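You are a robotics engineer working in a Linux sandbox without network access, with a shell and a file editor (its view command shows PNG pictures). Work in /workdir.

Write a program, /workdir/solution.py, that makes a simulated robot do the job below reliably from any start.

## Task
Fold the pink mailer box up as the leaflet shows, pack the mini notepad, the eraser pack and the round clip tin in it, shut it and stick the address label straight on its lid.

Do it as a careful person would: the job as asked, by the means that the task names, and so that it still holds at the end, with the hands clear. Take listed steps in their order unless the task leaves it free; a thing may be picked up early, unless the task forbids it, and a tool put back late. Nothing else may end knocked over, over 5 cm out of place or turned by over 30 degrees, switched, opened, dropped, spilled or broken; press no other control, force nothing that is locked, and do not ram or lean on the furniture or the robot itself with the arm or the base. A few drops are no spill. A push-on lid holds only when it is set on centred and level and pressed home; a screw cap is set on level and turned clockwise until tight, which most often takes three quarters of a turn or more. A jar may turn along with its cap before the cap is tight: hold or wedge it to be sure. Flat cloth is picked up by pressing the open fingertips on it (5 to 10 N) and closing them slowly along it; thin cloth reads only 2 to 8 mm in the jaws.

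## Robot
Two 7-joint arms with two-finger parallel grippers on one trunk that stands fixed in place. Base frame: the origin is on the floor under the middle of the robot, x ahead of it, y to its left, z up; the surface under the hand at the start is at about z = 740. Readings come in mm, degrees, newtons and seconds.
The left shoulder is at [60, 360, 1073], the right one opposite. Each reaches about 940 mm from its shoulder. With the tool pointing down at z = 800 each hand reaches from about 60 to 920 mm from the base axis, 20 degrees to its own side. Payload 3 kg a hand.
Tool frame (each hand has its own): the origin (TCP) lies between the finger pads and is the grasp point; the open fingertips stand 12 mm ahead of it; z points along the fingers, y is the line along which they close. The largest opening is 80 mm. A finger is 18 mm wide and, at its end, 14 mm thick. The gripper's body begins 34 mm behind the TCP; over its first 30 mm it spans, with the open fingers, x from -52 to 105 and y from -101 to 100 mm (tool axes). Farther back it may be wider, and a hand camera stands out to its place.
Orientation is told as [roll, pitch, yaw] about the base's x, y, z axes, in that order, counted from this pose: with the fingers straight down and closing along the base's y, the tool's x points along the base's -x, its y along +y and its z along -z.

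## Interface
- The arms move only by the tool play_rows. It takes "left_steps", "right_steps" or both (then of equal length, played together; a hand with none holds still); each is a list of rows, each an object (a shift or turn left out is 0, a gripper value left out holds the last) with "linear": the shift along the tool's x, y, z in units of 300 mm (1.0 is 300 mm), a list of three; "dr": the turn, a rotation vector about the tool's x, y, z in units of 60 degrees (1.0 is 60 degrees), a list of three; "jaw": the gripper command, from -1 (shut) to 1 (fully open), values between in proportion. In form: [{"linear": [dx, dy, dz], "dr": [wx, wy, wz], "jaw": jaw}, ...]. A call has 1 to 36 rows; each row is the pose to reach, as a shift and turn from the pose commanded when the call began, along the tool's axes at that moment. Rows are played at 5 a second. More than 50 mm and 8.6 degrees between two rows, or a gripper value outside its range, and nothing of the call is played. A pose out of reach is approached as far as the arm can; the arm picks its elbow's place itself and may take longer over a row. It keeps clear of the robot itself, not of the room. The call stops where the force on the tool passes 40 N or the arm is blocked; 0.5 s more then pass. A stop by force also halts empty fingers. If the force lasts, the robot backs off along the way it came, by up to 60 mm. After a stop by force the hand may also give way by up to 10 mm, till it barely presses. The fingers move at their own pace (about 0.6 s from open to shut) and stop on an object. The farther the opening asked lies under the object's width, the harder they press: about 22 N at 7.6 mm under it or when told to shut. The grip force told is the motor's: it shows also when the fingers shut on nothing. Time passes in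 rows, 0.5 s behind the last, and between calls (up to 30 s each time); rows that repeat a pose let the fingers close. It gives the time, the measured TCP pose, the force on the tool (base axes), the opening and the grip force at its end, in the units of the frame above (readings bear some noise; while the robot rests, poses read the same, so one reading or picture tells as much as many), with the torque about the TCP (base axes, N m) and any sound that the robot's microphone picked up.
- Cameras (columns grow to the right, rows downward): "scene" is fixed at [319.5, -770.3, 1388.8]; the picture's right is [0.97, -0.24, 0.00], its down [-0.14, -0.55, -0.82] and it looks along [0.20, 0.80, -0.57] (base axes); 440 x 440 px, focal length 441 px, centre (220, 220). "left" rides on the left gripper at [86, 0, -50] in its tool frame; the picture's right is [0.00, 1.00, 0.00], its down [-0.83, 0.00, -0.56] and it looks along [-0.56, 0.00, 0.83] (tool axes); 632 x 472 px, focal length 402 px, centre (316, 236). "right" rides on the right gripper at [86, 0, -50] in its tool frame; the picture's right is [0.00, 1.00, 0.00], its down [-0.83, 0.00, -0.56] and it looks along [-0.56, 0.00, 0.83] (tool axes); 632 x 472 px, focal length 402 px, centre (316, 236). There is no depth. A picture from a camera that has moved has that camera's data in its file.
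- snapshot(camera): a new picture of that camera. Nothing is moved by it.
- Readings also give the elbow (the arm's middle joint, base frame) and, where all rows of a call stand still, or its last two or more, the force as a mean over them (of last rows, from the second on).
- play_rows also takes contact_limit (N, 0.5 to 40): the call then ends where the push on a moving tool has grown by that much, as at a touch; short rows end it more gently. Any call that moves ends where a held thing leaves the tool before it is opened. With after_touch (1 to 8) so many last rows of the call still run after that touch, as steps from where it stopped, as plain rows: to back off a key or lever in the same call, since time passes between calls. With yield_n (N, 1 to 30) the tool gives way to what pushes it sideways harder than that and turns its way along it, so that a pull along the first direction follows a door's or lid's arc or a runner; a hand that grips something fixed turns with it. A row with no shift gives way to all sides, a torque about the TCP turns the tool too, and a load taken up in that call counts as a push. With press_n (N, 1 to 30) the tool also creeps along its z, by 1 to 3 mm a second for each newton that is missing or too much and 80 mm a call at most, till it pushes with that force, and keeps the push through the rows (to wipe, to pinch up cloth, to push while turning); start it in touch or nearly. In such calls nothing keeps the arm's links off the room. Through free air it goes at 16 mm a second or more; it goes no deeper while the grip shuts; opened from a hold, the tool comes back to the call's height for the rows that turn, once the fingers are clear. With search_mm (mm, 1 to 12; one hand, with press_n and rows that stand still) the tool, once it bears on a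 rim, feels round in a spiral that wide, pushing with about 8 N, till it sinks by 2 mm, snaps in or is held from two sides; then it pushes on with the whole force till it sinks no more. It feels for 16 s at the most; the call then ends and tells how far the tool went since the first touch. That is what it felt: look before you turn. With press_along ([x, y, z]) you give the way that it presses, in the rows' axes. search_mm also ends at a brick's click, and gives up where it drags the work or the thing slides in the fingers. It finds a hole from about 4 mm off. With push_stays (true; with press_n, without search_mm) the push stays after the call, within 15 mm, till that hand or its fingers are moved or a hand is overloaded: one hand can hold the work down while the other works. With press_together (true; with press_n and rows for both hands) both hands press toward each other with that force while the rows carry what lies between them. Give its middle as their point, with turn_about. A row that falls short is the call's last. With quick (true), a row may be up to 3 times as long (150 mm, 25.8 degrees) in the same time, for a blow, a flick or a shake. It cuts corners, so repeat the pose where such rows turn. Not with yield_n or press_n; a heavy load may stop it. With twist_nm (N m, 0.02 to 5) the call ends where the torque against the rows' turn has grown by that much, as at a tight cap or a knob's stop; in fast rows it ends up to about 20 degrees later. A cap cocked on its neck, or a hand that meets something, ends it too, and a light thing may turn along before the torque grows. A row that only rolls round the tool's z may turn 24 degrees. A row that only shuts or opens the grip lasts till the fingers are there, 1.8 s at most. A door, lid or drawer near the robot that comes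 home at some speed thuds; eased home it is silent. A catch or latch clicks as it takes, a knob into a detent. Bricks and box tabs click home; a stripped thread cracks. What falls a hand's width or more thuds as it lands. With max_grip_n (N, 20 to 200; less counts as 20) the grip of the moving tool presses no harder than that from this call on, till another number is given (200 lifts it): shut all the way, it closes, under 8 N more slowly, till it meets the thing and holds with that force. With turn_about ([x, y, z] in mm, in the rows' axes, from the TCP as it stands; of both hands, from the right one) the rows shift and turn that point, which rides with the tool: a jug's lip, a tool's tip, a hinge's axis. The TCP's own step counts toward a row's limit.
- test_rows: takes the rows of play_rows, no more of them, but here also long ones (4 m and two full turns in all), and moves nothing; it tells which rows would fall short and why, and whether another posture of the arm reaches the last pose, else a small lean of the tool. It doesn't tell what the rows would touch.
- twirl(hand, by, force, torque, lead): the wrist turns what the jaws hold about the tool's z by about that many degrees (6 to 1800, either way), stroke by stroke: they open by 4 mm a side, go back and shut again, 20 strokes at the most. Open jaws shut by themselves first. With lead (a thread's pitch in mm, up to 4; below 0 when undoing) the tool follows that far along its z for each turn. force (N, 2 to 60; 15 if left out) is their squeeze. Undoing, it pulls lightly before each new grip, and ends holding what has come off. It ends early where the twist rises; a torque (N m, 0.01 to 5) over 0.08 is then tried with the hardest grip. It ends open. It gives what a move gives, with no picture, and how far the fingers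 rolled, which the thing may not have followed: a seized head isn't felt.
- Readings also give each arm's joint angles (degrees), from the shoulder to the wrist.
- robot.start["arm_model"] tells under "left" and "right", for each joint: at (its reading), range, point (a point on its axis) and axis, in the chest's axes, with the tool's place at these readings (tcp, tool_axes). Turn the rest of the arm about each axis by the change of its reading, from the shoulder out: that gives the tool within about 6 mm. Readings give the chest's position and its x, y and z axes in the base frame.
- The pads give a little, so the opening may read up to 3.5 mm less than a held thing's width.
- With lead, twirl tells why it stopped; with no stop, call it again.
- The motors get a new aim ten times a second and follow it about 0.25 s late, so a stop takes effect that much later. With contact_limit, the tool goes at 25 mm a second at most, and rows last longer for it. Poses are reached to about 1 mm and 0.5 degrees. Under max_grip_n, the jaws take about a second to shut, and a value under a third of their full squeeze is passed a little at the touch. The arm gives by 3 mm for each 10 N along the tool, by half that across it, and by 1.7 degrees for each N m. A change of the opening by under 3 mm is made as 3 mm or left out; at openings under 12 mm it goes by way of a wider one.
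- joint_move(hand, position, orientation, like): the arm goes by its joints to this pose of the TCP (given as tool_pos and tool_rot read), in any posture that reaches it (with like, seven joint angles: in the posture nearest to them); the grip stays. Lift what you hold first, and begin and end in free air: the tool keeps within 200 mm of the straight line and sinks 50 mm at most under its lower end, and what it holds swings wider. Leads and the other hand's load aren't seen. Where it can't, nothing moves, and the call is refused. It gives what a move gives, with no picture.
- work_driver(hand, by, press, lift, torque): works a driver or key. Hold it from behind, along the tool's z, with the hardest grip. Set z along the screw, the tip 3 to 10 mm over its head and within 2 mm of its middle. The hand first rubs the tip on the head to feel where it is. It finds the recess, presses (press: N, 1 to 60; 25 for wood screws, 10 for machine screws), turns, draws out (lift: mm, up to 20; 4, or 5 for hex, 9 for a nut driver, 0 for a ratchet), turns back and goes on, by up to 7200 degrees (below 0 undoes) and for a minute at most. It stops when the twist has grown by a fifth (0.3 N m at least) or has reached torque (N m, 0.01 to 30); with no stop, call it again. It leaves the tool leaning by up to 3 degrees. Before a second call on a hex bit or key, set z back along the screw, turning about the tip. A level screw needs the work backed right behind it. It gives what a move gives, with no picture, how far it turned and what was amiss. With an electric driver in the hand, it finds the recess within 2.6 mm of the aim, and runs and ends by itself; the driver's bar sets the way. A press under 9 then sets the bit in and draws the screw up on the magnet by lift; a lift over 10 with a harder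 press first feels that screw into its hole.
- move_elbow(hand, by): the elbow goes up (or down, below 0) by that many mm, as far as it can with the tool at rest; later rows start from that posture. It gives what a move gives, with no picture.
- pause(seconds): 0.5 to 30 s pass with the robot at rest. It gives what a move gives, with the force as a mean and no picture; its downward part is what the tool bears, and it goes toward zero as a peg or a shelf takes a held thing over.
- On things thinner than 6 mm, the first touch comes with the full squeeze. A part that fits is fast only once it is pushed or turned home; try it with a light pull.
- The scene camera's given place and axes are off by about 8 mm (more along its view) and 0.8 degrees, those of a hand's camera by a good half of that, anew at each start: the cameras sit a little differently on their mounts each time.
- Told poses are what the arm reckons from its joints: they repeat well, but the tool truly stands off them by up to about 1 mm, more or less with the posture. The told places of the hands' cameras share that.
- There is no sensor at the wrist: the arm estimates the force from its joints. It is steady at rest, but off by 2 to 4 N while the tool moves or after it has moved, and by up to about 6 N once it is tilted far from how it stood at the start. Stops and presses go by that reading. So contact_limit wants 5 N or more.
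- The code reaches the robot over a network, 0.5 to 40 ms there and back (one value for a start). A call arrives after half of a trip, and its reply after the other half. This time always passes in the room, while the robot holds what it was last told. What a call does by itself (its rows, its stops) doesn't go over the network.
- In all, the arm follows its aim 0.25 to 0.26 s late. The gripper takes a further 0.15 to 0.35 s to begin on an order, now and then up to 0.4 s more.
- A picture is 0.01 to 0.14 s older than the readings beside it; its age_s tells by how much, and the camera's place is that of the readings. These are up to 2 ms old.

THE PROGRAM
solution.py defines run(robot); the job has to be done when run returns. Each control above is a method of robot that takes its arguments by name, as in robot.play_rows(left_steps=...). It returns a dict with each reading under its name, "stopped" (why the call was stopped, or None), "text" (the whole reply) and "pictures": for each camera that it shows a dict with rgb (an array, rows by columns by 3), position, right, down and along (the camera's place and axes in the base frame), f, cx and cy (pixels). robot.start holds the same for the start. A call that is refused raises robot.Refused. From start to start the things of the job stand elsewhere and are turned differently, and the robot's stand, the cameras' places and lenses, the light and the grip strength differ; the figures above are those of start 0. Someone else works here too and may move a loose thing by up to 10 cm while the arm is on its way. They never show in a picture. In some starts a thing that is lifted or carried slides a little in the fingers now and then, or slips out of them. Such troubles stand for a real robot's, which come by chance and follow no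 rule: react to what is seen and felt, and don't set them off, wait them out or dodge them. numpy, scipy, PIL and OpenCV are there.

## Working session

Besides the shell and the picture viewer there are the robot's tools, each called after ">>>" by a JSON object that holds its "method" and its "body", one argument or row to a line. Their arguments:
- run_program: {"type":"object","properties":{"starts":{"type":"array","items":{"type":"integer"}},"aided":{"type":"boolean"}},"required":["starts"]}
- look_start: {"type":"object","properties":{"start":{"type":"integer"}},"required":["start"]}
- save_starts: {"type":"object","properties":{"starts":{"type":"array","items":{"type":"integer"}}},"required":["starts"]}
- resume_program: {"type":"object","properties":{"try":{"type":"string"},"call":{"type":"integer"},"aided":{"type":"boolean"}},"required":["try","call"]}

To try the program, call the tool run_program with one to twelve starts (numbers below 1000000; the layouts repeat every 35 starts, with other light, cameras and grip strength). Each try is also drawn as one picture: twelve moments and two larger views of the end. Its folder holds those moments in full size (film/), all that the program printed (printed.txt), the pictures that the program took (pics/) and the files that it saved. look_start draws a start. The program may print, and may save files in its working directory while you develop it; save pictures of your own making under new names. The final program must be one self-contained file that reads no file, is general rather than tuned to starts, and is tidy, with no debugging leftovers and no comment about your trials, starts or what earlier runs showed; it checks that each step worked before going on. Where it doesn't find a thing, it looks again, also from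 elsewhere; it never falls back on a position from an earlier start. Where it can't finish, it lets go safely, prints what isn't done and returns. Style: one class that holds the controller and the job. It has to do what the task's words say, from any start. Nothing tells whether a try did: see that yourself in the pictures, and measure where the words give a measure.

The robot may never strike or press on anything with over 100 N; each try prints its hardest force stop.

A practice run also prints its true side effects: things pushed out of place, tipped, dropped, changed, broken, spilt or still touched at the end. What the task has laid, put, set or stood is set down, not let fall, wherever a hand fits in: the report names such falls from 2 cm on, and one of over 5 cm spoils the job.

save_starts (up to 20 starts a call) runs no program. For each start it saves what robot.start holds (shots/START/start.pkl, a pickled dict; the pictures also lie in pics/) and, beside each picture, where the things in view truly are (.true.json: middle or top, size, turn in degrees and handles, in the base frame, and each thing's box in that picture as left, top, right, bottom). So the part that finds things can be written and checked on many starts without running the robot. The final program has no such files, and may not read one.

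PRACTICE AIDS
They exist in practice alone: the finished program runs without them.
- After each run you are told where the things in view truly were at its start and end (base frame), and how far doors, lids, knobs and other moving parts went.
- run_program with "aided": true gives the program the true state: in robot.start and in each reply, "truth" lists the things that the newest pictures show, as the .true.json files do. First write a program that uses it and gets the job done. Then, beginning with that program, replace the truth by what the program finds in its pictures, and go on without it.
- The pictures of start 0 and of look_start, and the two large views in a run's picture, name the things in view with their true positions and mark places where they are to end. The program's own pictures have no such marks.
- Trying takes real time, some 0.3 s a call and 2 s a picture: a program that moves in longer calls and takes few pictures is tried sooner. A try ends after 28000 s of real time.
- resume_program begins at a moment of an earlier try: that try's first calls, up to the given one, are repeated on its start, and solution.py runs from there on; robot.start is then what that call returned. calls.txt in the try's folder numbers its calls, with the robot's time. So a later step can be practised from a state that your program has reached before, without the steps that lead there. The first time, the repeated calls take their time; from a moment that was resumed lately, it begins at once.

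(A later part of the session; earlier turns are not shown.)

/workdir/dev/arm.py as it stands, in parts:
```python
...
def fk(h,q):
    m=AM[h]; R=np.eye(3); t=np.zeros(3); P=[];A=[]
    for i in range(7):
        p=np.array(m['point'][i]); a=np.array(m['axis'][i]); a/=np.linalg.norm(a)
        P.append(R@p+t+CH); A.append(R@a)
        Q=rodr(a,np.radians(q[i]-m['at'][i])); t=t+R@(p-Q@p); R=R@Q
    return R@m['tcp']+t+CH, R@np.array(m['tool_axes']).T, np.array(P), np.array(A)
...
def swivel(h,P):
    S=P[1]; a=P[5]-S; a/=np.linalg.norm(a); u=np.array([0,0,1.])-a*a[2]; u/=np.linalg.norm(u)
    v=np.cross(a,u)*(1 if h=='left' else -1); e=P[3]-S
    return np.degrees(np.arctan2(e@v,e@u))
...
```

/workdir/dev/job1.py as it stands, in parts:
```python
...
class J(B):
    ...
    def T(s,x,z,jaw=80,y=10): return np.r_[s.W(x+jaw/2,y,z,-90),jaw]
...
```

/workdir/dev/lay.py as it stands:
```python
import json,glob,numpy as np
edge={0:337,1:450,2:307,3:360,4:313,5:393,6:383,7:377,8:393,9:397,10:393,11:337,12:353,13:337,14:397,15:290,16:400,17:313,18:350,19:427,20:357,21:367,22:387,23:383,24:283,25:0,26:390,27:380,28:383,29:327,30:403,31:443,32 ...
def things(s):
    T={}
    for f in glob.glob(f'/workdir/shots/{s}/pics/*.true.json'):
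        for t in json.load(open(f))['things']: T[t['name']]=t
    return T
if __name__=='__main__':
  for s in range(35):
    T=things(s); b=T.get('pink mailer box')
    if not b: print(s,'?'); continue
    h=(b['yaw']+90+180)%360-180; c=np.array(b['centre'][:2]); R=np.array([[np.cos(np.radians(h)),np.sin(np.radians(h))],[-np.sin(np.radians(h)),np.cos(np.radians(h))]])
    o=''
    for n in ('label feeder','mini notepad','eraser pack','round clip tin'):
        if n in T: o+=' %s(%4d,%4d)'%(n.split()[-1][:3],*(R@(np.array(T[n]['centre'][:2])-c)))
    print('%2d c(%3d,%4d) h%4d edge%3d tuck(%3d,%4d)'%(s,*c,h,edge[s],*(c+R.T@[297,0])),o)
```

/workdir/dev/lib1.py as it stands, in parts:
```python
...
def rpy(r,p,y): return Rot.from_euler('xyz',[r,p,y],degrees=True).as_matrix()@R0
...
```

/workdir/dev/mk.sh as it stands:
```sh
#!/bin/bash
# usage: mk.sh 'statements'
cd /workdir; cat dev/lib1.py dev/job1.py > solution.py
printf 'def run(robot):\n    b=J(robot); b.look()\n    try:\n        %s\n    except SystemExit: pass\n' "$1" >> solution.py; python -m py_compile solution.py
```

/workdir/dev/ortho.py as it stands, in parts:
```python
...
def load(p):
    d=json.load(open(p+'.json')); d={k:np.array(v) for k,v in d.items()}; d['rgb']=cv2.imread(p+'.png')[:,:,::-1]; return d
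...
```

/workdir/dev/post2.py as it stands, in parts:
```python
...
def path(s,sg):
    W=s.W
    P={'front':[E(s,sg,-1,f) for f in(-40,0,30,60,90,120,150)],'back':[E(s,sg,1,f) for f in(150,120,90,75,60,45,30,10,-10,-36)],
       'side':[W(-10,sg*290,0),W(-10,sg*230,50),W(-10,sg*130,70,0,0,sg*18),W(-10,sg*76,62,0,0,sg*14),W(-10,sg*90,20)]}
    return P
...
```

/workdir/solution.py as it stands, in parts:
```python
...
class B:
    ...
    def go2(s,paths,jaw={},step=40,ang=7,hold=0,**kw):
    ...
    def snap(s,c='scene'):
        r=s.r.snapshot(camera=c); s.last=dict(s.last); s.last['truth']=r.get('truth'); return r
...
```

>>> {"method": "run_program", "body": {
  "starts": [0,7,26,34],
  "aided": true
}}

```text
start 0: the program ran to its end; ended at 17 s after 26 calls; force stops 1, the hardest at 40 N; side effects: none; picture: runs/074_start0/film.png
truly, at the start (base frame, mm): pink mailer box middle [461.0, -8.0, 741.0], turned -100.0 degrees; mini notepad middle [459.0, 330.0, 748.0], turned -101.0 degrees; pink mailer box inside top [464.0, -9.0, 743.0], turned -100.0 degrees; eraser pack middle [623.0, 186.0, 748.0], turned -102.0 degrees; round clip tin middle [407.0, 236.0, 748.0], turned 23.0 degrees; address label middle [624.0, -355.0, 815.0], turned -104.0 degrees; pink mailer box right lid wing middle [619.0, -146.0, 741.0], turned to 0.0 degrees (shut 90.0, open 0.0); pink mailer box right back ear middle [528.0, -137.0, 741.0], turned to 0.0 degrees (shut 90.0, open 0.0); pink mailer box lid middle [638.0, -40.0, 741.0], turned to -0.0 degrees (shut 90.0, open 0.0); pink mailer box right outer wall middle [438.0, -134.0, 741.0], turned to -0.0 degrees (shut 90.0, open 0.0); pink mailer box back wall middle [550.0, -24.0, 741.0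], turned to -0.0 degrees (shut 90.0, open 0.0); pink mailer box right wall top middle [431.0, -171.0, 741.0], turned to 0.0 degrees (shut 90.0, open 0.0); label feeder middle [666.0, -365.0, 777.0], turned -104.0 degrees; pink mailer box right inner wall middle [424.0, -208.0, 741.0], turned to 0.0 degrees (shut 90.0, open 0.0); pink mailer box tuck flap middle [722.0, -56.0, 741.0], turned to -0.0 degrees (shut 90.0, open 0.0); pink mailer box right front ear middle [352.0, -105.0, 741.0], turned to -0.0 degrees (shut 90.0, open 0.0)
truly, at the end (base frame, mm): pink mailer box middle [453.0, -5.0, 741.0], turned -100.0 degrees; pink mailer box inside top [457.0, -6.0, 743.0], turned -100.0 degrees; eraser pack middle [623.0, 186.0, 748.0], turned -102.0 degrees; address label middle [624.0, -355.0, 815.0], turned -104.0 degrees; pink mailer box back wall middle [542.0, -21.0, 741.0], turned to 0.0 degrees (shut 90.0, open 0.0); pink mailer box front wall middle [363.0, 11.0, 742.0], turned to 0.0 degrees (shut 90.0, open 0.0); pink mailer box right back ear middle [520.0, -134.0, 742.0], turned to 0.0 degrees (shut 90.0, open 0.0); pink mailer box right outer wall middle [430.0, -131.0, 742.0], turned to 0.0 degrees (shut 90.0, open 0.0); pink mailer box left back ear middle [561.0, 92.0, 742.0], turned to 0.0 degrees (shut 90.0, open 0.0); pink mailer box left outer wall middle [475.0, 121.0, 742.0], turned to 0.0 degrees (shut 90.0, open 0.0); pink mailer box lid middle [630.0, -37.0, 742.0], turned to -0.0 degrees (shut 90.0, open 0.0); pink mailer box right front ear middle [344.0, -103.0, 742.0], turned to 0.0 degrees (shut 90.0, open 0.0); pink mailer box right wall top middle [423.0, -168.0, 742.0], turned to 0.0 degrees (shut 90.0, open 0.0); pink mailer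 box left front ear middle [385.0, 124.0, 742.0], turned to 0.0 degrees (shut 90.0, open 0.0); pink mailer box left wall top middle [482.0, 158.0, 742.0], turned to 0.0 degrees (shut 90.0, open 0.0); pink mailer box right lid wing middle [611.0, -143.0, 742.0], turned to 0.0 degrees (shut 90.0, open 0.0)
truly, parts that move: pink mailer box right lid wing turns from 90 (shut) to 0 (open) degrees: 0 at the start, 0 to 0 on the way, 0 at the end; pink mailer box right back ear turns from 90 (shut) to 0 (open) degrees: 0 at the start, 0 to 0 on the way, 0 at the end; pink mailer box lid turns from 90 (shut) to 0 (open) degrees: -0 at the start, -0 to -0 on the way, -0 at the end; pink mailer box right outer wall turns from 90 (shut) to 0 (open) degrees: -0 at the start, -0 to -0 on the way, 0 at the end; pink mailer box back wall turns from 90 (shut) to 0 (open) degrees: -0 at the start, -0 to -0 on the way, 0 at the end; pink mailer box right wall top turns from 90 (shut) to 0 (open) degrees: 0 at the start, 0 to 0 on the way, 0 at the end; pink mailer box right inner wall turns from 90 (shut) to 0 (open) degrees: 0 at the start, 0 to 0 on the way, 0 at the end; pink mailer box tuck flap turns from 90 (shut) to 0 (open) degrees: -0 at the start, -0 to -0 on the way, -0 at the end
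2 0 6 F2 [-5.0 1.0 0] [6.0 0 0] [-0 0.3 -1.0] [-0.9 0.7 1.0]
   | stopped in row 3 (right hand): the force on the tool passed its limit at 40 N (the readings are from after the stop); the commanded pose is now the measured one
17.1 STOP r [20.1 -2.2 3.4 9.9 0 0] F[-1.7 2.4 0.8] w80 g0 j31,34,7,126,-11,21,47 e551 box[453 -5.0 741],-10,0

start 7: the program ran to its end; ended at 17 s after 26 calls; force stops 1, the hardest at 40 N; side effects: none; picture: runs/074_start7/film.png
truly, at the start (base frame, mm): pink mailer box middle [524.0, -4.0, 741.0], turned -93.0 degrees; mini notepad middle [581.0, 305.0, 748.0], turned 60.0 degrees; pink mailer box inside top [528.0, -4.0, 743.0], turned -93.0 degrees; eraser pack middle [679.0, 272.0, 748.0], turned 94.0 degrees; round clip tin middle [833.0, 225.0, 748.0], turned 26.0 degrees; address label middle [669.0, -231.0, 815.0], turned -119.0 degrees; pink mailer box left inner wall middle [534.0, 199.0, 741.0], turned to 0.0 degrees (shut 90.0, open 0.0); pink mailer box right outer wall middle [518.0, -132.0, 741.0], turned to -0.0 degrees (shut 90.0, open 0.0); pink mailer box right wall top middle [516.0, -169.0, 741.0], turned to 0.0 degrees (shut 90.0, open 0.0); pink mailer box right front ear middle [429.0, -114.0, 741.0], turned to -0.0 degrees (shut 90.0, open 0.0); pink mailer box left wall top middle [532.0, 162.0, 741.0], turned to 0.0 degrees (shut 90.0, open 0.0); pink mailer box right inner wall middle [514.0, -207.0, 741.0], turned to 0.0 degrees (shut 90.0, open 0.0); pink mailer box right back ear middle [608.0, -123.0, 741.0], turned to 0.0 degrees (shut 90.0, open 0.0); pink mailer box front wall middle [434.0, 1.0, 741.0], turned to 0.0 degrees (shut 90.0, open 0.0); pink mailer box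 left outer wall middle [531.0, 124.0, 741.0], turned to -0.0 degrees (shut 90.0, open 0.0); pink mailer box left front ear middle [440.0, 116.0, 741.0], turned to -0.0 degrees (shut 90.0, open 0.0)
truly, at the end (base frame, mm): pink mailer box middle [516.0, -2.0, 741.0], turned -92.0 degrees; mini notepad middle [581.0, 305.0, 748.0], turned 60.0 degrees; pink mailer box inside top [520.0, -2.0, 743.0], turned -92.0 degrees; eraser pack middle [679.0, 272.0, 748.0], turned 94.0 degrees; round clip tin middle [833.0, 225.0, 748.0], turned 26.0 degrees; address label middle [669.0, -231.0, 815.0], turned -119.0 degrees; pink mailer box back wall middle [607.0, -5.0, 741.0], turned to 0.0 degrees (shut 90.0, open 0.0); pink mailer box front wall middle [425.0, 2.0, 742.0], turned to 0.1 degrees (shut 90.0, open 0.0); pink mailer box right outer wall middle [510.0, -130.0, 742.0], turned to 0.0 degrees (shut 90.0, open 0.0); pink mailer box right back ear middle [600.0, -120.0, 742.0], turned to 0.0 degrees (shut 90.0, open 0.0); pink mailer box left outer wall middle [521.0, 126.0, 742.0], turned to 0.1 degrees (shut 90.0, open 0.0); pink mailer box left back ear middle [610.0, 110.0, 742.0], turned to 0.0 degrees (shut 90.0, open 0.0); pink mailer box lid middle [696.0, -9.0, 742.0], turned to 0.0 degrees (shut 90.0, open 0.0); pink mailer box right front ear middle [421.0, -113.0, 742.0], turned to 0.0 degrees (shut 90.0, open 0.0); pink mailer box right wall top middle [509.0, -167.0, 742.0], turned to -0.0 degrees (shut 90.0, open 0.0); pink mailer box left front ear middle [431.0, 117.0, 742.0], turned to 0.0 degrees (shut 90.0, open 0.0)
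truly, parts that move: pink mailer box left inner wall turns from 90 (shut) to 0 (open) degrees: 0 at the start, 0 to 0 on the way, 0 at the end; pink mailer box right outer wall turns from 90 (shut) to 0 (open) degrees: -0 at the start, -0 to -0 on the way, 0 at the end; pink mailer box right wall top turns from 90 (shut) to 0 (open) degrees: 0 at the start, 0 to 0 on the way, -0 at the end; pink mailer box right front ear turns from 90 (shut) to 0 (open) degrees: -0 at the start, -0 to -0 on the way, 0 at the end; pink mailer box left wall top turns from 90 (shut) to 0 (open) degrees: 0 at the start, 0 to 0 on the way, -0 at the end; pink mailer box right inner wall turns from 90 (shut) to 0 (open) degrees: 0 at the start, 0 to 0 on the way, 0 at the end; pink mailer box right back ear turns from 90 (shut) to 0 (open) degrees: 0 at the start, 0 to 0 on the way, 0 at the end; pink mailer box front wall turns from 90 (shut) to 0 (open) degrees: 0 at the start, 0 to 0.1 on the way, 0.1 at the end
2 0 6 F3 [-4.0 1.0 0] [6.0 0 0] [0 1.0 0] [-1.0 -1.0 0]
   | stopped in row 2 (right hand): the force on the tool passed its limit at 40 N (the readings are from after the stop); the commanded pose is now the measured one
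17.2 STOP r [17.0 -1.5 3.1 3.0 0 0] F[-1.6 0 0.9] w80 g0 j31,39,5,114,-7,27,41 e527 box[516 -2.0 741],-2,0

start 26: the program ran to its end; ended at 9 s after 11 calls; force stops 1, the hardest at 40 N; side effects: none; picture: runs/074_start26/film.png
truly, at the start (base frame, mm): pink mailer box middle [542.0, -19.0, 741.0], turned -93.0 degrees; mini notepad middle [457.0, 250.0, 748.0], turned -68.0 degrees; pink mailer box inside top [546.0, -19.0, 743.0], turned -93.0 degrees; eraser pack middle [552.0, 320.0, 748.0], turned 55.0 degrees; round clip tin middle [728.0, 329.0, 748.0], turned 83.0 degrees; address label middle [541.0, -384.0, 815.0], turned -104.0 degrees; pink mailer box left inner wall middle [554.0, 183.0, 741.0], turned to 0.0 degrees (shut 90.0, open 0.0); pink mailer box left wall top middle [552.0, 146.0, 741.0], turned to 0.0 degrees (shut 90.0, open 0.0); pink mailer box left outer wall middle [550.0, 109.0, 741.0], turned to -0.0 degrees (shut 90.0, open 0.0); pink mailer box left front ear middle [460.0, 101.0, 741.0], turned to -0.0 degrees (shut 90.0, open 0.0); pink mailer box left back ear middle [638.0, 90.0, 741.0], turned to 0.0 degrees (shut 90.0, open 0.0); pink mailer box right back ear middle [625.0, -139.0, 741.0], turned to 0.0 degrees (shut 90.0, open 0.0); pink mailer box right lid wing middle [716.0, -137.0, 741.0], turned to 0.0 degrees (shut 90.0, open 0.0); pink mailer box right outer wall middle [535.0, -147.0, 741.0], turned to -0.0 degrees (shut 90.0, open 0.0); pink mailer box right wall top middle [532.0, -185.0, 741.0], turned to 0.0 degrees (shut 90.0, open 0.0); pink mailer box right inner wall middle [530.0, -222.0, 741.0], turned to 0.0 degrees (shut 90.0, open 0.0)
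truly, at the end (base frame, mm): pink mailer box middle [537.0, -19.0, 741.0], turned -93.0 degrees; mini notepad middle [457.0, 250.0, 748.0], turned -68.0 degrees; pink mailer box inside top [541.0, -19.0, 743.0], turned -93.0 degrees; eraser pack middle [552.0, 320.0, 748.0], turned 55.0 degrees; round clip tin middle [728.0, 329.0, 748.0], turned 83.0 degrees; address label middle [541.0, -384.0, 815.0], turned -104.0 degrees; pink mailer box back wall middle [628.0, -24.0, 741.0], turned to -0.0 degrees (shut 90.0, open 0.0); pink mailer box front wall middle [447.0, -13.0, 742.0], turned to 0.1 degrees (shut 90.0, open 0.0); pink mailer box right back ear middle [620.0, -139.0, 742.0], turned to 0.0 degrees (shut 90.0, open 0.0); pink mailer box left back ear middle [633.0, 91.0, 742.0], turned to 0.0 degrees (shut 90.0, open 0.0); pink mailer box right outer wall middle [530.0, -146.0, 742.0], turned to 0.0 degrees (shut 90.0, open 0.0); pink mailer box left outer wall middle [545.0, 109.0, 742.0], turned to 0.0 degrees (shut 90.0, open 0.0); pink mailer box lid middle [717.0, -29.0, 741.0], turned to 0.0 degrees (shut 90.0, open 0.0); pink mailer box right front ear middle [441.0, -128.0, 742.0], turned to 0.0 degrees (shut 90.0, open 0.0); pink mailer box left front ear middle [454.0, 102.0, 742.0], turned to 0.0 degrees (shut 90.0, open 0.0); pink mailer box right wall top middle [527.0, -184.0, 742.0], turned to 0.0 degrees (shut 90.0, open 0.0)
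truly, parts that move: pink mailer box left inner wall turns from 90 (shut) to 0 (open) degrees: 0 at the start, 0 to 0 on the way, 0 at the end; pink mailer box left wall top turns from 90 (shut) to 0 (open) degrees: 0 at the start, 0 to 0 on the way, -0 at the end; pink mailer box left outer wall turns from 90 (shut) to 0 (open) degrees: -0 at the start, -0 to -0 on the way, 0 at the end; pink mailer box left front ear turns from 90 (shut) to 0 (open) degrees: -0 at the start, -0 to -0 on the way, 0 at the end; pink mailer box left back ear turns from 90 (shut) to 0 (open) degrees: 0 at the start, 0 to 0 on the way, 0 at the end; pink mailer box right back ear turns from 90 (shut) to 0 (open) degrees: 0 at the start, 0 to 0 on the way, 0 at the end; pink mailer box right lid wing turns from 90 (shut) to 0 (open) degrees: 0 at the start, 0 to 0 on the way, 0 at the end; pink mailer box right outer wall turns from 90 (shut) to 0 (open) degrees: -0 at the start, -0 to -0 on the way, 0 at the end
   | stopped in row 4 (right hand): the force on the tool passed its limit at 40 N (the readings are from after the stop); the commanded pose is now the measured one
8.8 STOP r [25.3 0 3.6 3.1 0 0] F[-2.0 -1.0 0] w80 g0 j28,40,6,111,-7,29,39 e520 box[537 -19.0 741],-3,0

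start 34: the program ran to its end; ended at 17 s after 26 calls; force stops 1, the hardest at 40 N; side effects: none; picture: runs/074_start34/film.png
truly, at the start (base frame, mm): pink mailer box middle [492.0, -92.0, 741.0], turned -99.0 degrees; mini notepad middle [414.0, 180.0, 748.0], turned 5.0 degrees; pink mailer box inside top [496.0, -93.0, 743.0], turned -99.0 degrees; eraser pack middle [631.0, 190.0, 748.0], turned 38.0 degrees; round clip tin middle [460.0, 284.0, 748.0], turned -24.0 degrees; address label middle [546.0, -434.0, 815.0], turned -86.0 degrees; pink mailer box right outer wall middle [471.0, -219.0, 741.0], turned to -0.0 degrees (shut 90.0, open 0.0); pink mailer box right back ear middle [562.0, -220.0, 741.0], turned to 0.0 degrees (shut 90.0, open 0.0); pink mailer box right wall top middle [465.0, -256.0, 741.0], turned to 0.0 degrees (shut 90.0, open 0.0); pink mailer box back wall middle [582.0, -107.0, 741.0], turned to -0.0 degrees (shut 90.0, open 0.0); pink mailer box right front ear middle [385.0, -192.0, 741.0], turned to -0.0 degrees (shut 90.0, open 0.0); pink mailer box right inner wall middle [459.0, -293.0, 741.0], turned to 0.0 degrees (shut 90.0, open 0.0); pink mailer box front wall middle [402.0, -78.0, 741.0], turned to 0.0 degrees (shut 90.0, open 0.0); pink mailer box right lid wing middle [652.0, -228.0, 741.0], turned to 0.0 degrees (shut 90.0, open 0.0); pink mailer box lid middle [670.0, -121.0, 741.0], turned to -0.0 degrees (shut 90.0, open 0.0); pink mailer box left inner wall middle [524.0, 108.0, 741.0], turned to 0.0 degrees (shut 90.0, open 0.0)
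truly, at the end (base frame, mm): pink mailer box middle [485.0, -91.0, 741.0], turned -99.0 degrees; mini notepad middle [414.0, 180.0, 748.0], turned 5.0 degrees; pink mailer box inside top [489.0, -91.0, 743.0], turned -99.0 degrees; eraser pack middle [631.0, 190.0, 748.0], turned 38.0 degrees; address label middle [546.0, -434.0, 815.0], turned -86.0 degrees; pink mailer box back wall middle [575.0, -105.0, 742.0], turned to 0.0 degrees (shut 90.0, open 0.0); pink mailer box front wall middle [396.0, -76.0, 742.0], turned to 0.0 degrees (shut 90.0, open 0.0); pink mailer box right back ear middle [555.0, -218.0, 742.0], turned to 0.0 degrees (shut 90.0, open 0.0); pink mailer box right outer wall middle [465.0, -217.0, 742.0], turned to 0.0 degrees (shut 90.0, open 0.0); pink mailer box left back ear middle [592.0, 9.0, 742.0], turned to 0.0 degrees (shut 90.0, open 0.0); pink mailer box left outer wall middle [505.0, 36.0, 742.0], turned to 0.0 degrees (shut 90.0, open 0.0); pink mailer box lid middle [663.0, -119.0, 742.0], turned to -0.0 degrees (shut 90.0, open 0.0); pink mailer box right front ear middle [378.0, -190.0, 742.0], turned to 0.0 degrees (shut 90.0, open 0.0); pink mailer box right wall top middle [459.0, -254.0, 742.0], turned to 0.0 degrees (shut 90.0, open 0.0); pink mailer box left front ear middle [415.0, 37.0, 742.0], turned to 0.0 degrees (shut 90.0, open 0.0); pink mailer box left wall top middle [511.0, 73.0, 742.0], turned to 0.0 degrees (shut 90.0, open 0.0)
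truly, parts that move: pink mailer box right outer wall turns from 90 (shut) to 0 (open) degrees: -0 at the start, -0 to -0 on the way, 0 at the end; pink mailer box right back ear turns from 90 (shut) to 0 (open) degrees: 0 at the start, 0 to 0 on the way, 0 at the end; pink mailer box right wall top turns from 90 (shut) to 0 (open) degrees: 0 at the start, 0 to 0 on the way, 0 at the end; pink mailer box back wall turns from 90 (shut) to 0 (open) degrees: -0 at the start, -0 to -0 on the way, 0 at the end; pink mailer box right front ear turns from 90 (shut) to 0 (open) degrees: -0 at the start, -0 to -0 on the way, 0 at the end; pink mailer box right inner wall turns from 90 (shut) to 0 (open) degrees: 0 at the start, 0 to 0 on the way, 0 at the end; pink mailer box front wall turns from 90 (shut) to 0 (open) degrees: 0 at the start, 0 to 0 on the way, 0 at the end; pink mailer box right lid wing turns from 90 (shut) to 0 (open) degrees: 0 at the start, 0 to 0 on the way, 0 at the end
2 0 6 F4 [-4.0 0 0] [6.0 0 0] [-0 0.3 -1.0] [-0.9 0.7 1.0]
   | stopped in row 3 (right hand): the force on the tool passed its limit at 40 N (the readings are from after the stop); the commanded pose is now the measured one
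17.4 STOP r [23.0 -3.3 3.1 8.9 0 0] F[0 -0.7 2.2] w80 g0 j24,32,4,130,-7,19,35 e559 box[485 -91 741],-9,0
```

```bash
cd /workdir; sed -n 1,32p dev/cl.py | cut -c1-220; cat dev/ortho.py | head -20; python - <<'E'
import sys; sys.path.insert(0,'dev')
from lay import things
import collections
C=collections.defaultdict(collections.Counter)
for s in range(35):
    for n,t in things(s).items(): C[n][(tuple(t.get('size',())),t.get('centre',[0,0,0])[2])]+=1
for n,c in C.items():
    if 'left' not in n: print(n,dict(c))
E
```

```text
import numpy as np, cv2, sys
sys.path.insert(0,'/workdir/dev')
from lib1 import *
def fill(poly,st=3.):
    poly=np.array(poly,float); lo=poly.min(0); hi=poly.max(0); P=[]
    for x in np.arange(lo[0],hi[0],st):
        for y in np.arange(lo[1],hi[1],st):
            if cv2.pointPolygonTest(poly.astype('f4'),(x,y),False)>=0: P.append((x,y))
    for a,b in zip(poly,np.roll(poly,-1,0)):
        n=int(np.linalg.norm(b-a)/1.5)+1
        P+=[a+(b-a)*k/n for k in range(n)]
    P=np.array(P); return np.c_[P,np.full(len(P),1.5)]
def rect(x0,x1,y0,y1): return [(x0,y0),(x1,y0),(x1,y1),(x0,y1)]
# name: parent, polygon, hinge point, outward dir
PAN={'base':(None,rect(-56.4,56.4,-93,93),None,None),
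 'fw':('base',rect(-125.3,-56.5,-90,90),(-56.5,0),(-1,0)),
 'bw':('base',rect(56.4,125.4,-90,90),(56.4,0),(1,0)),
 'ld':('bw',rect(125.4,234.9,-82,82),(125.4,0),(1,0)),
 'tf':('ld',[(234.9,-77),(280,-77),(292,-70),(297,-58),(297,58),(292,70),(280,77),(234.9,77)],(234.9,0),(1,0))}
for n,g in(('l',1),('r',-1)):
    S=lambda p:[(x,y*g) for x,y in p]
    ear=[(59.5,90),(123.5,90),(121.7,117.5),(107.5,142.5),(63,142.5),(59.5,139)]
    PAN[n+'be']=('bw',S(ear),(0,90*g),(0,g)); PAN[n+'fe']=('fw',S([(-x,y) for x,y in ear]),(0,90*g),(0,g))
    PAN[n+'ow']=('base',S(rect(-58,58,93.2,162.3)),(0,93.2*g),(0,g))
    PAN[n+'wt']=(n+'ow',S(rect(-55,55,162.3,169.1)),(0,162.3*g),(0,g))
    PAN[n+'iw']=(n+'wt',S([(-54,169.1),(54,169.1),(51,236),(40,236),(40,239),(20,239),(20,236),(-20,236),(-20,239),(-40,239),(-40,236),(-51,236)]),(0,169.1*g),(0,g))
    PAN[n+'lw']=('ld',S([(128,82),(228,82),(207,142),(174,142),(152,133),(137,114)]),(0,82*g),(0,g))
PTS={k:fill(v[1]) for k,v in PAN.items()}
def xf(n,A,P):
    while PAN[n][0]:
        par,_,h,d=PAN[n]; h=np.array([*h,1.5]); ax=np.cross([*d,0],[0,0,1])
        P=Rot.from_rotvec(ax*A.get(n,0),degrees=True).apply(P-h)+h; n=par
import json,cv2,numpy as np
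def load(p):
    d=json.load(open(p+'.json')); d={k:np.array(v) for k,v in d.items()}; d['rgb']=cv2.imread(p+'.png')[:,:,::-1]; return d
def proj(c,P):
    Q=P-c['position']; z=Q@c['along']
    return np.stack([c['cx']+c['f']*(Q@c['right'])/z,c['cy']+c['f']*(Q@c['down'])/z],-1)
def ortho(c,o,yaw,xr,yr,sc,z):
    a=np.radians(yaw); X=np.array([np.cos(a),np.sin(a),0]);Y=np.array([-np.sin(a),np.cos(a),0])
    u,v=np.meshgrid(np.arange(xr[0],xr[1],1/sc),np.arange(yr[1],yr[0],-1/sc))
    P=np.array([o[0],o[1],z])+u[...,None]*X+v[...,None]*Y
    m=(proj(c,P)-0.5).astype(np.float32)
    return cv2.remap(np.ascontiguousarray(c['rgb'][:,:,::-1]),m[...,0],m[...,1],cv2.INTER_CUBIC)
if __name__=='__main__':
    ims=[ortho(load('runs/003_start0/pics/'+n),(461,-8),-100.3,(0,260),(-140,320),3,743) for n in('018_right','021_right')]
    for im in ims:
        for x in range(0,260,20): cv2.putText(im,str(x),(x*3,12),0,.4,(0,255,255)); im[14::6,x*3]=(0,255,255)
        for y in range(-120,320,20): cv2.putText(im,str(y),(0,(320-y)*3),0,.4,(0,255,255)); im[(320-y)*3,::6]=(0,255,255)
    cv2.imwrite('view/a.png',np.hstack(ims))
pink mailer box {((186.0, 113.0, 3.0), 741.0): 35}
mini notepad {((50.0, 72.0, 16.0), 748.0): 35}
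pink mailer box inside {((142.0, 86.0), 0): 35}
eraser pack {((42.0, 62.0, 16.0), 748.0): 35}
round clip tin {((49.0, 49.0, 16.0), 748.0): 35}
address label {((64.0, 80.0, 0.0), 815.0): 34}
pink mailer box right lid wing {((), 741.0): 25}
pink mailer box right back ear {((), 741.0): 29}
pink mailer box lid {((), 741.0): 19}
pink mailer box right outer wall {((), 741.0): 30}
pink mailer box back wall {((), 741.0): 19}
pink mailer box right wall top {((), 741.0): 29}
label feeder {((120.0, 118.0, 75.0), 777.0): 23}
pink mailer box right inner wall {((), 741.0): 25}
pink mailer box tuck flap {((), 741.0): 10}
pink mailer box right front ear {((), 741.0): 19}
pink mailer box front wall {((), 741.0): 18}
leaflet {((420.0, 193.0, 265.0), 873.0): 1}
```

```bash
cd /workdir; python - <<'E'
import pickle,numpy as np,sys
sys.path.insert(0,'dev'); np.set_printoptions(precision=1,suppress=True,linewidth=200)
import arm
A=[]
for s in range(35):
    d=pickle.load(open(f'shots/{s}/start.pkl','rb'))
    r=[]
    for h in('left','right'):
        r+=[*d[h+'_tool_pos'],*d[h+'_tool_rot'],arm.swivel(h,arm.fk(h,d[h+'_joint angles'])[2]),d[h+'_joint angles'][1],d['pictures'][h]['f']]
    A.append(r+list(d['chest position'])+[d['pictures']['scene']['f']])
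A=np.array(A); print(A.min(0)); print(A.max(0)); print(list(d.keys())); print(list(d['pictures']['left'].keys()))
for s in (0,9,20):
    d=pickle.load(open(f'shots/{s}/start.pkl','rb'))
    for h in('left','right'):
        p=d['pictures'][h]; from lib1 import rpy; R=rpy(*d[h+'_tool_rot']); print(h,R.T@(np.array(p['position'])-d[h+'_tool_pos']),np.round(R.T@p['along'],3).tolist(),p['rgb'].shape,p['cx'],p['cy'])
E
```

```text
[ 452.3  150.9  976.7   -0.1   -0.1   -0.2   -1.3  -27.6  401.9  420.6 -343.4  979.    -0.1   -0.1   -0.1   -1.4  -32.6  401.9   -0.1   -0.2 1072.8  340.1]
[ 644.5  432.4 1083.7    0.1    0.1    0.1    3.9   13.7  401.9  666.3  -92.2 1082.9    0.1    0.1    0.2    3.    16.8  401.9    0.2    0.2 1073.2  604.4]
['stopped', 'text', 't', 'left_tool_pos', 'left_tool_rot', 'left_wrist_force', 'left_wrist_torque', 'left_width', 'left_grasp_force', 'left_joint angles', 'left_elbow', 'right_tool_pos', 'right_tool_rot', 'right_wrist_force', 'right_wrist_torque', 'right_width', 'right_grasp_force', 'right_joint angles', 'right_elbow', 'chest position', 'chest axes', 'pictures', 'arm_model']
['position', 'right', 'down', 'along', 'f', 'cx', 'cy', 'age_s', 'rgb']
left [ 87.   -0.3 -50.4] [-0.562, -0.001, 0.828] (472, 632, 3) 316.0 236.0
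right [ 85.6   0.8 -52.4] [-0.562, -0.001, 0.827] (472, 632, 3) 316.0 236.0
left [ 86.9   0.2 -50.1] [-0.561, -0.001, 0.828] (472, 632, 3) 316.0 236.0
right [ 85.3   0.7 -52.4] [-0.562, -0.0, 0.827] (472, 632, 3) 316.0 236.0
left [ 86.9   0.6 -50. ] [-0.562, -0.001, 0.827] (472, 632, 3) 316.0 236.0
right [ 85.3  -0.9 -52.5] [-0.562, 0.0, 0.827] (472, 632, 3) 316.0 236.0
```

```bash
cd /workdir; cat >> dev/job1.py <<'E'
    def survey(s):
        for q in ((470,250,1090,0,22,0),(600,200,1000,-90,0,0),(600,230,1010,0,0,0),(600,180,1010,90,0,25),(560,200,1060,0,25,0)):
            q=np.array(q,float); s.go2({'left':[q],'right':[q*[1,-1,1,-1,1,-1]]},jaw={'left':80,'right':80},step=45,ang=8,hold=1)
            s.snap('left'); s.snap('right')
            if q[2]==1090: s.snap()
E
dev/mk.sh "b.survey()"; sed -i 's/b=J(robot); b.look()/b=J(robot)/' solution.py
```

```text
(no output)
```

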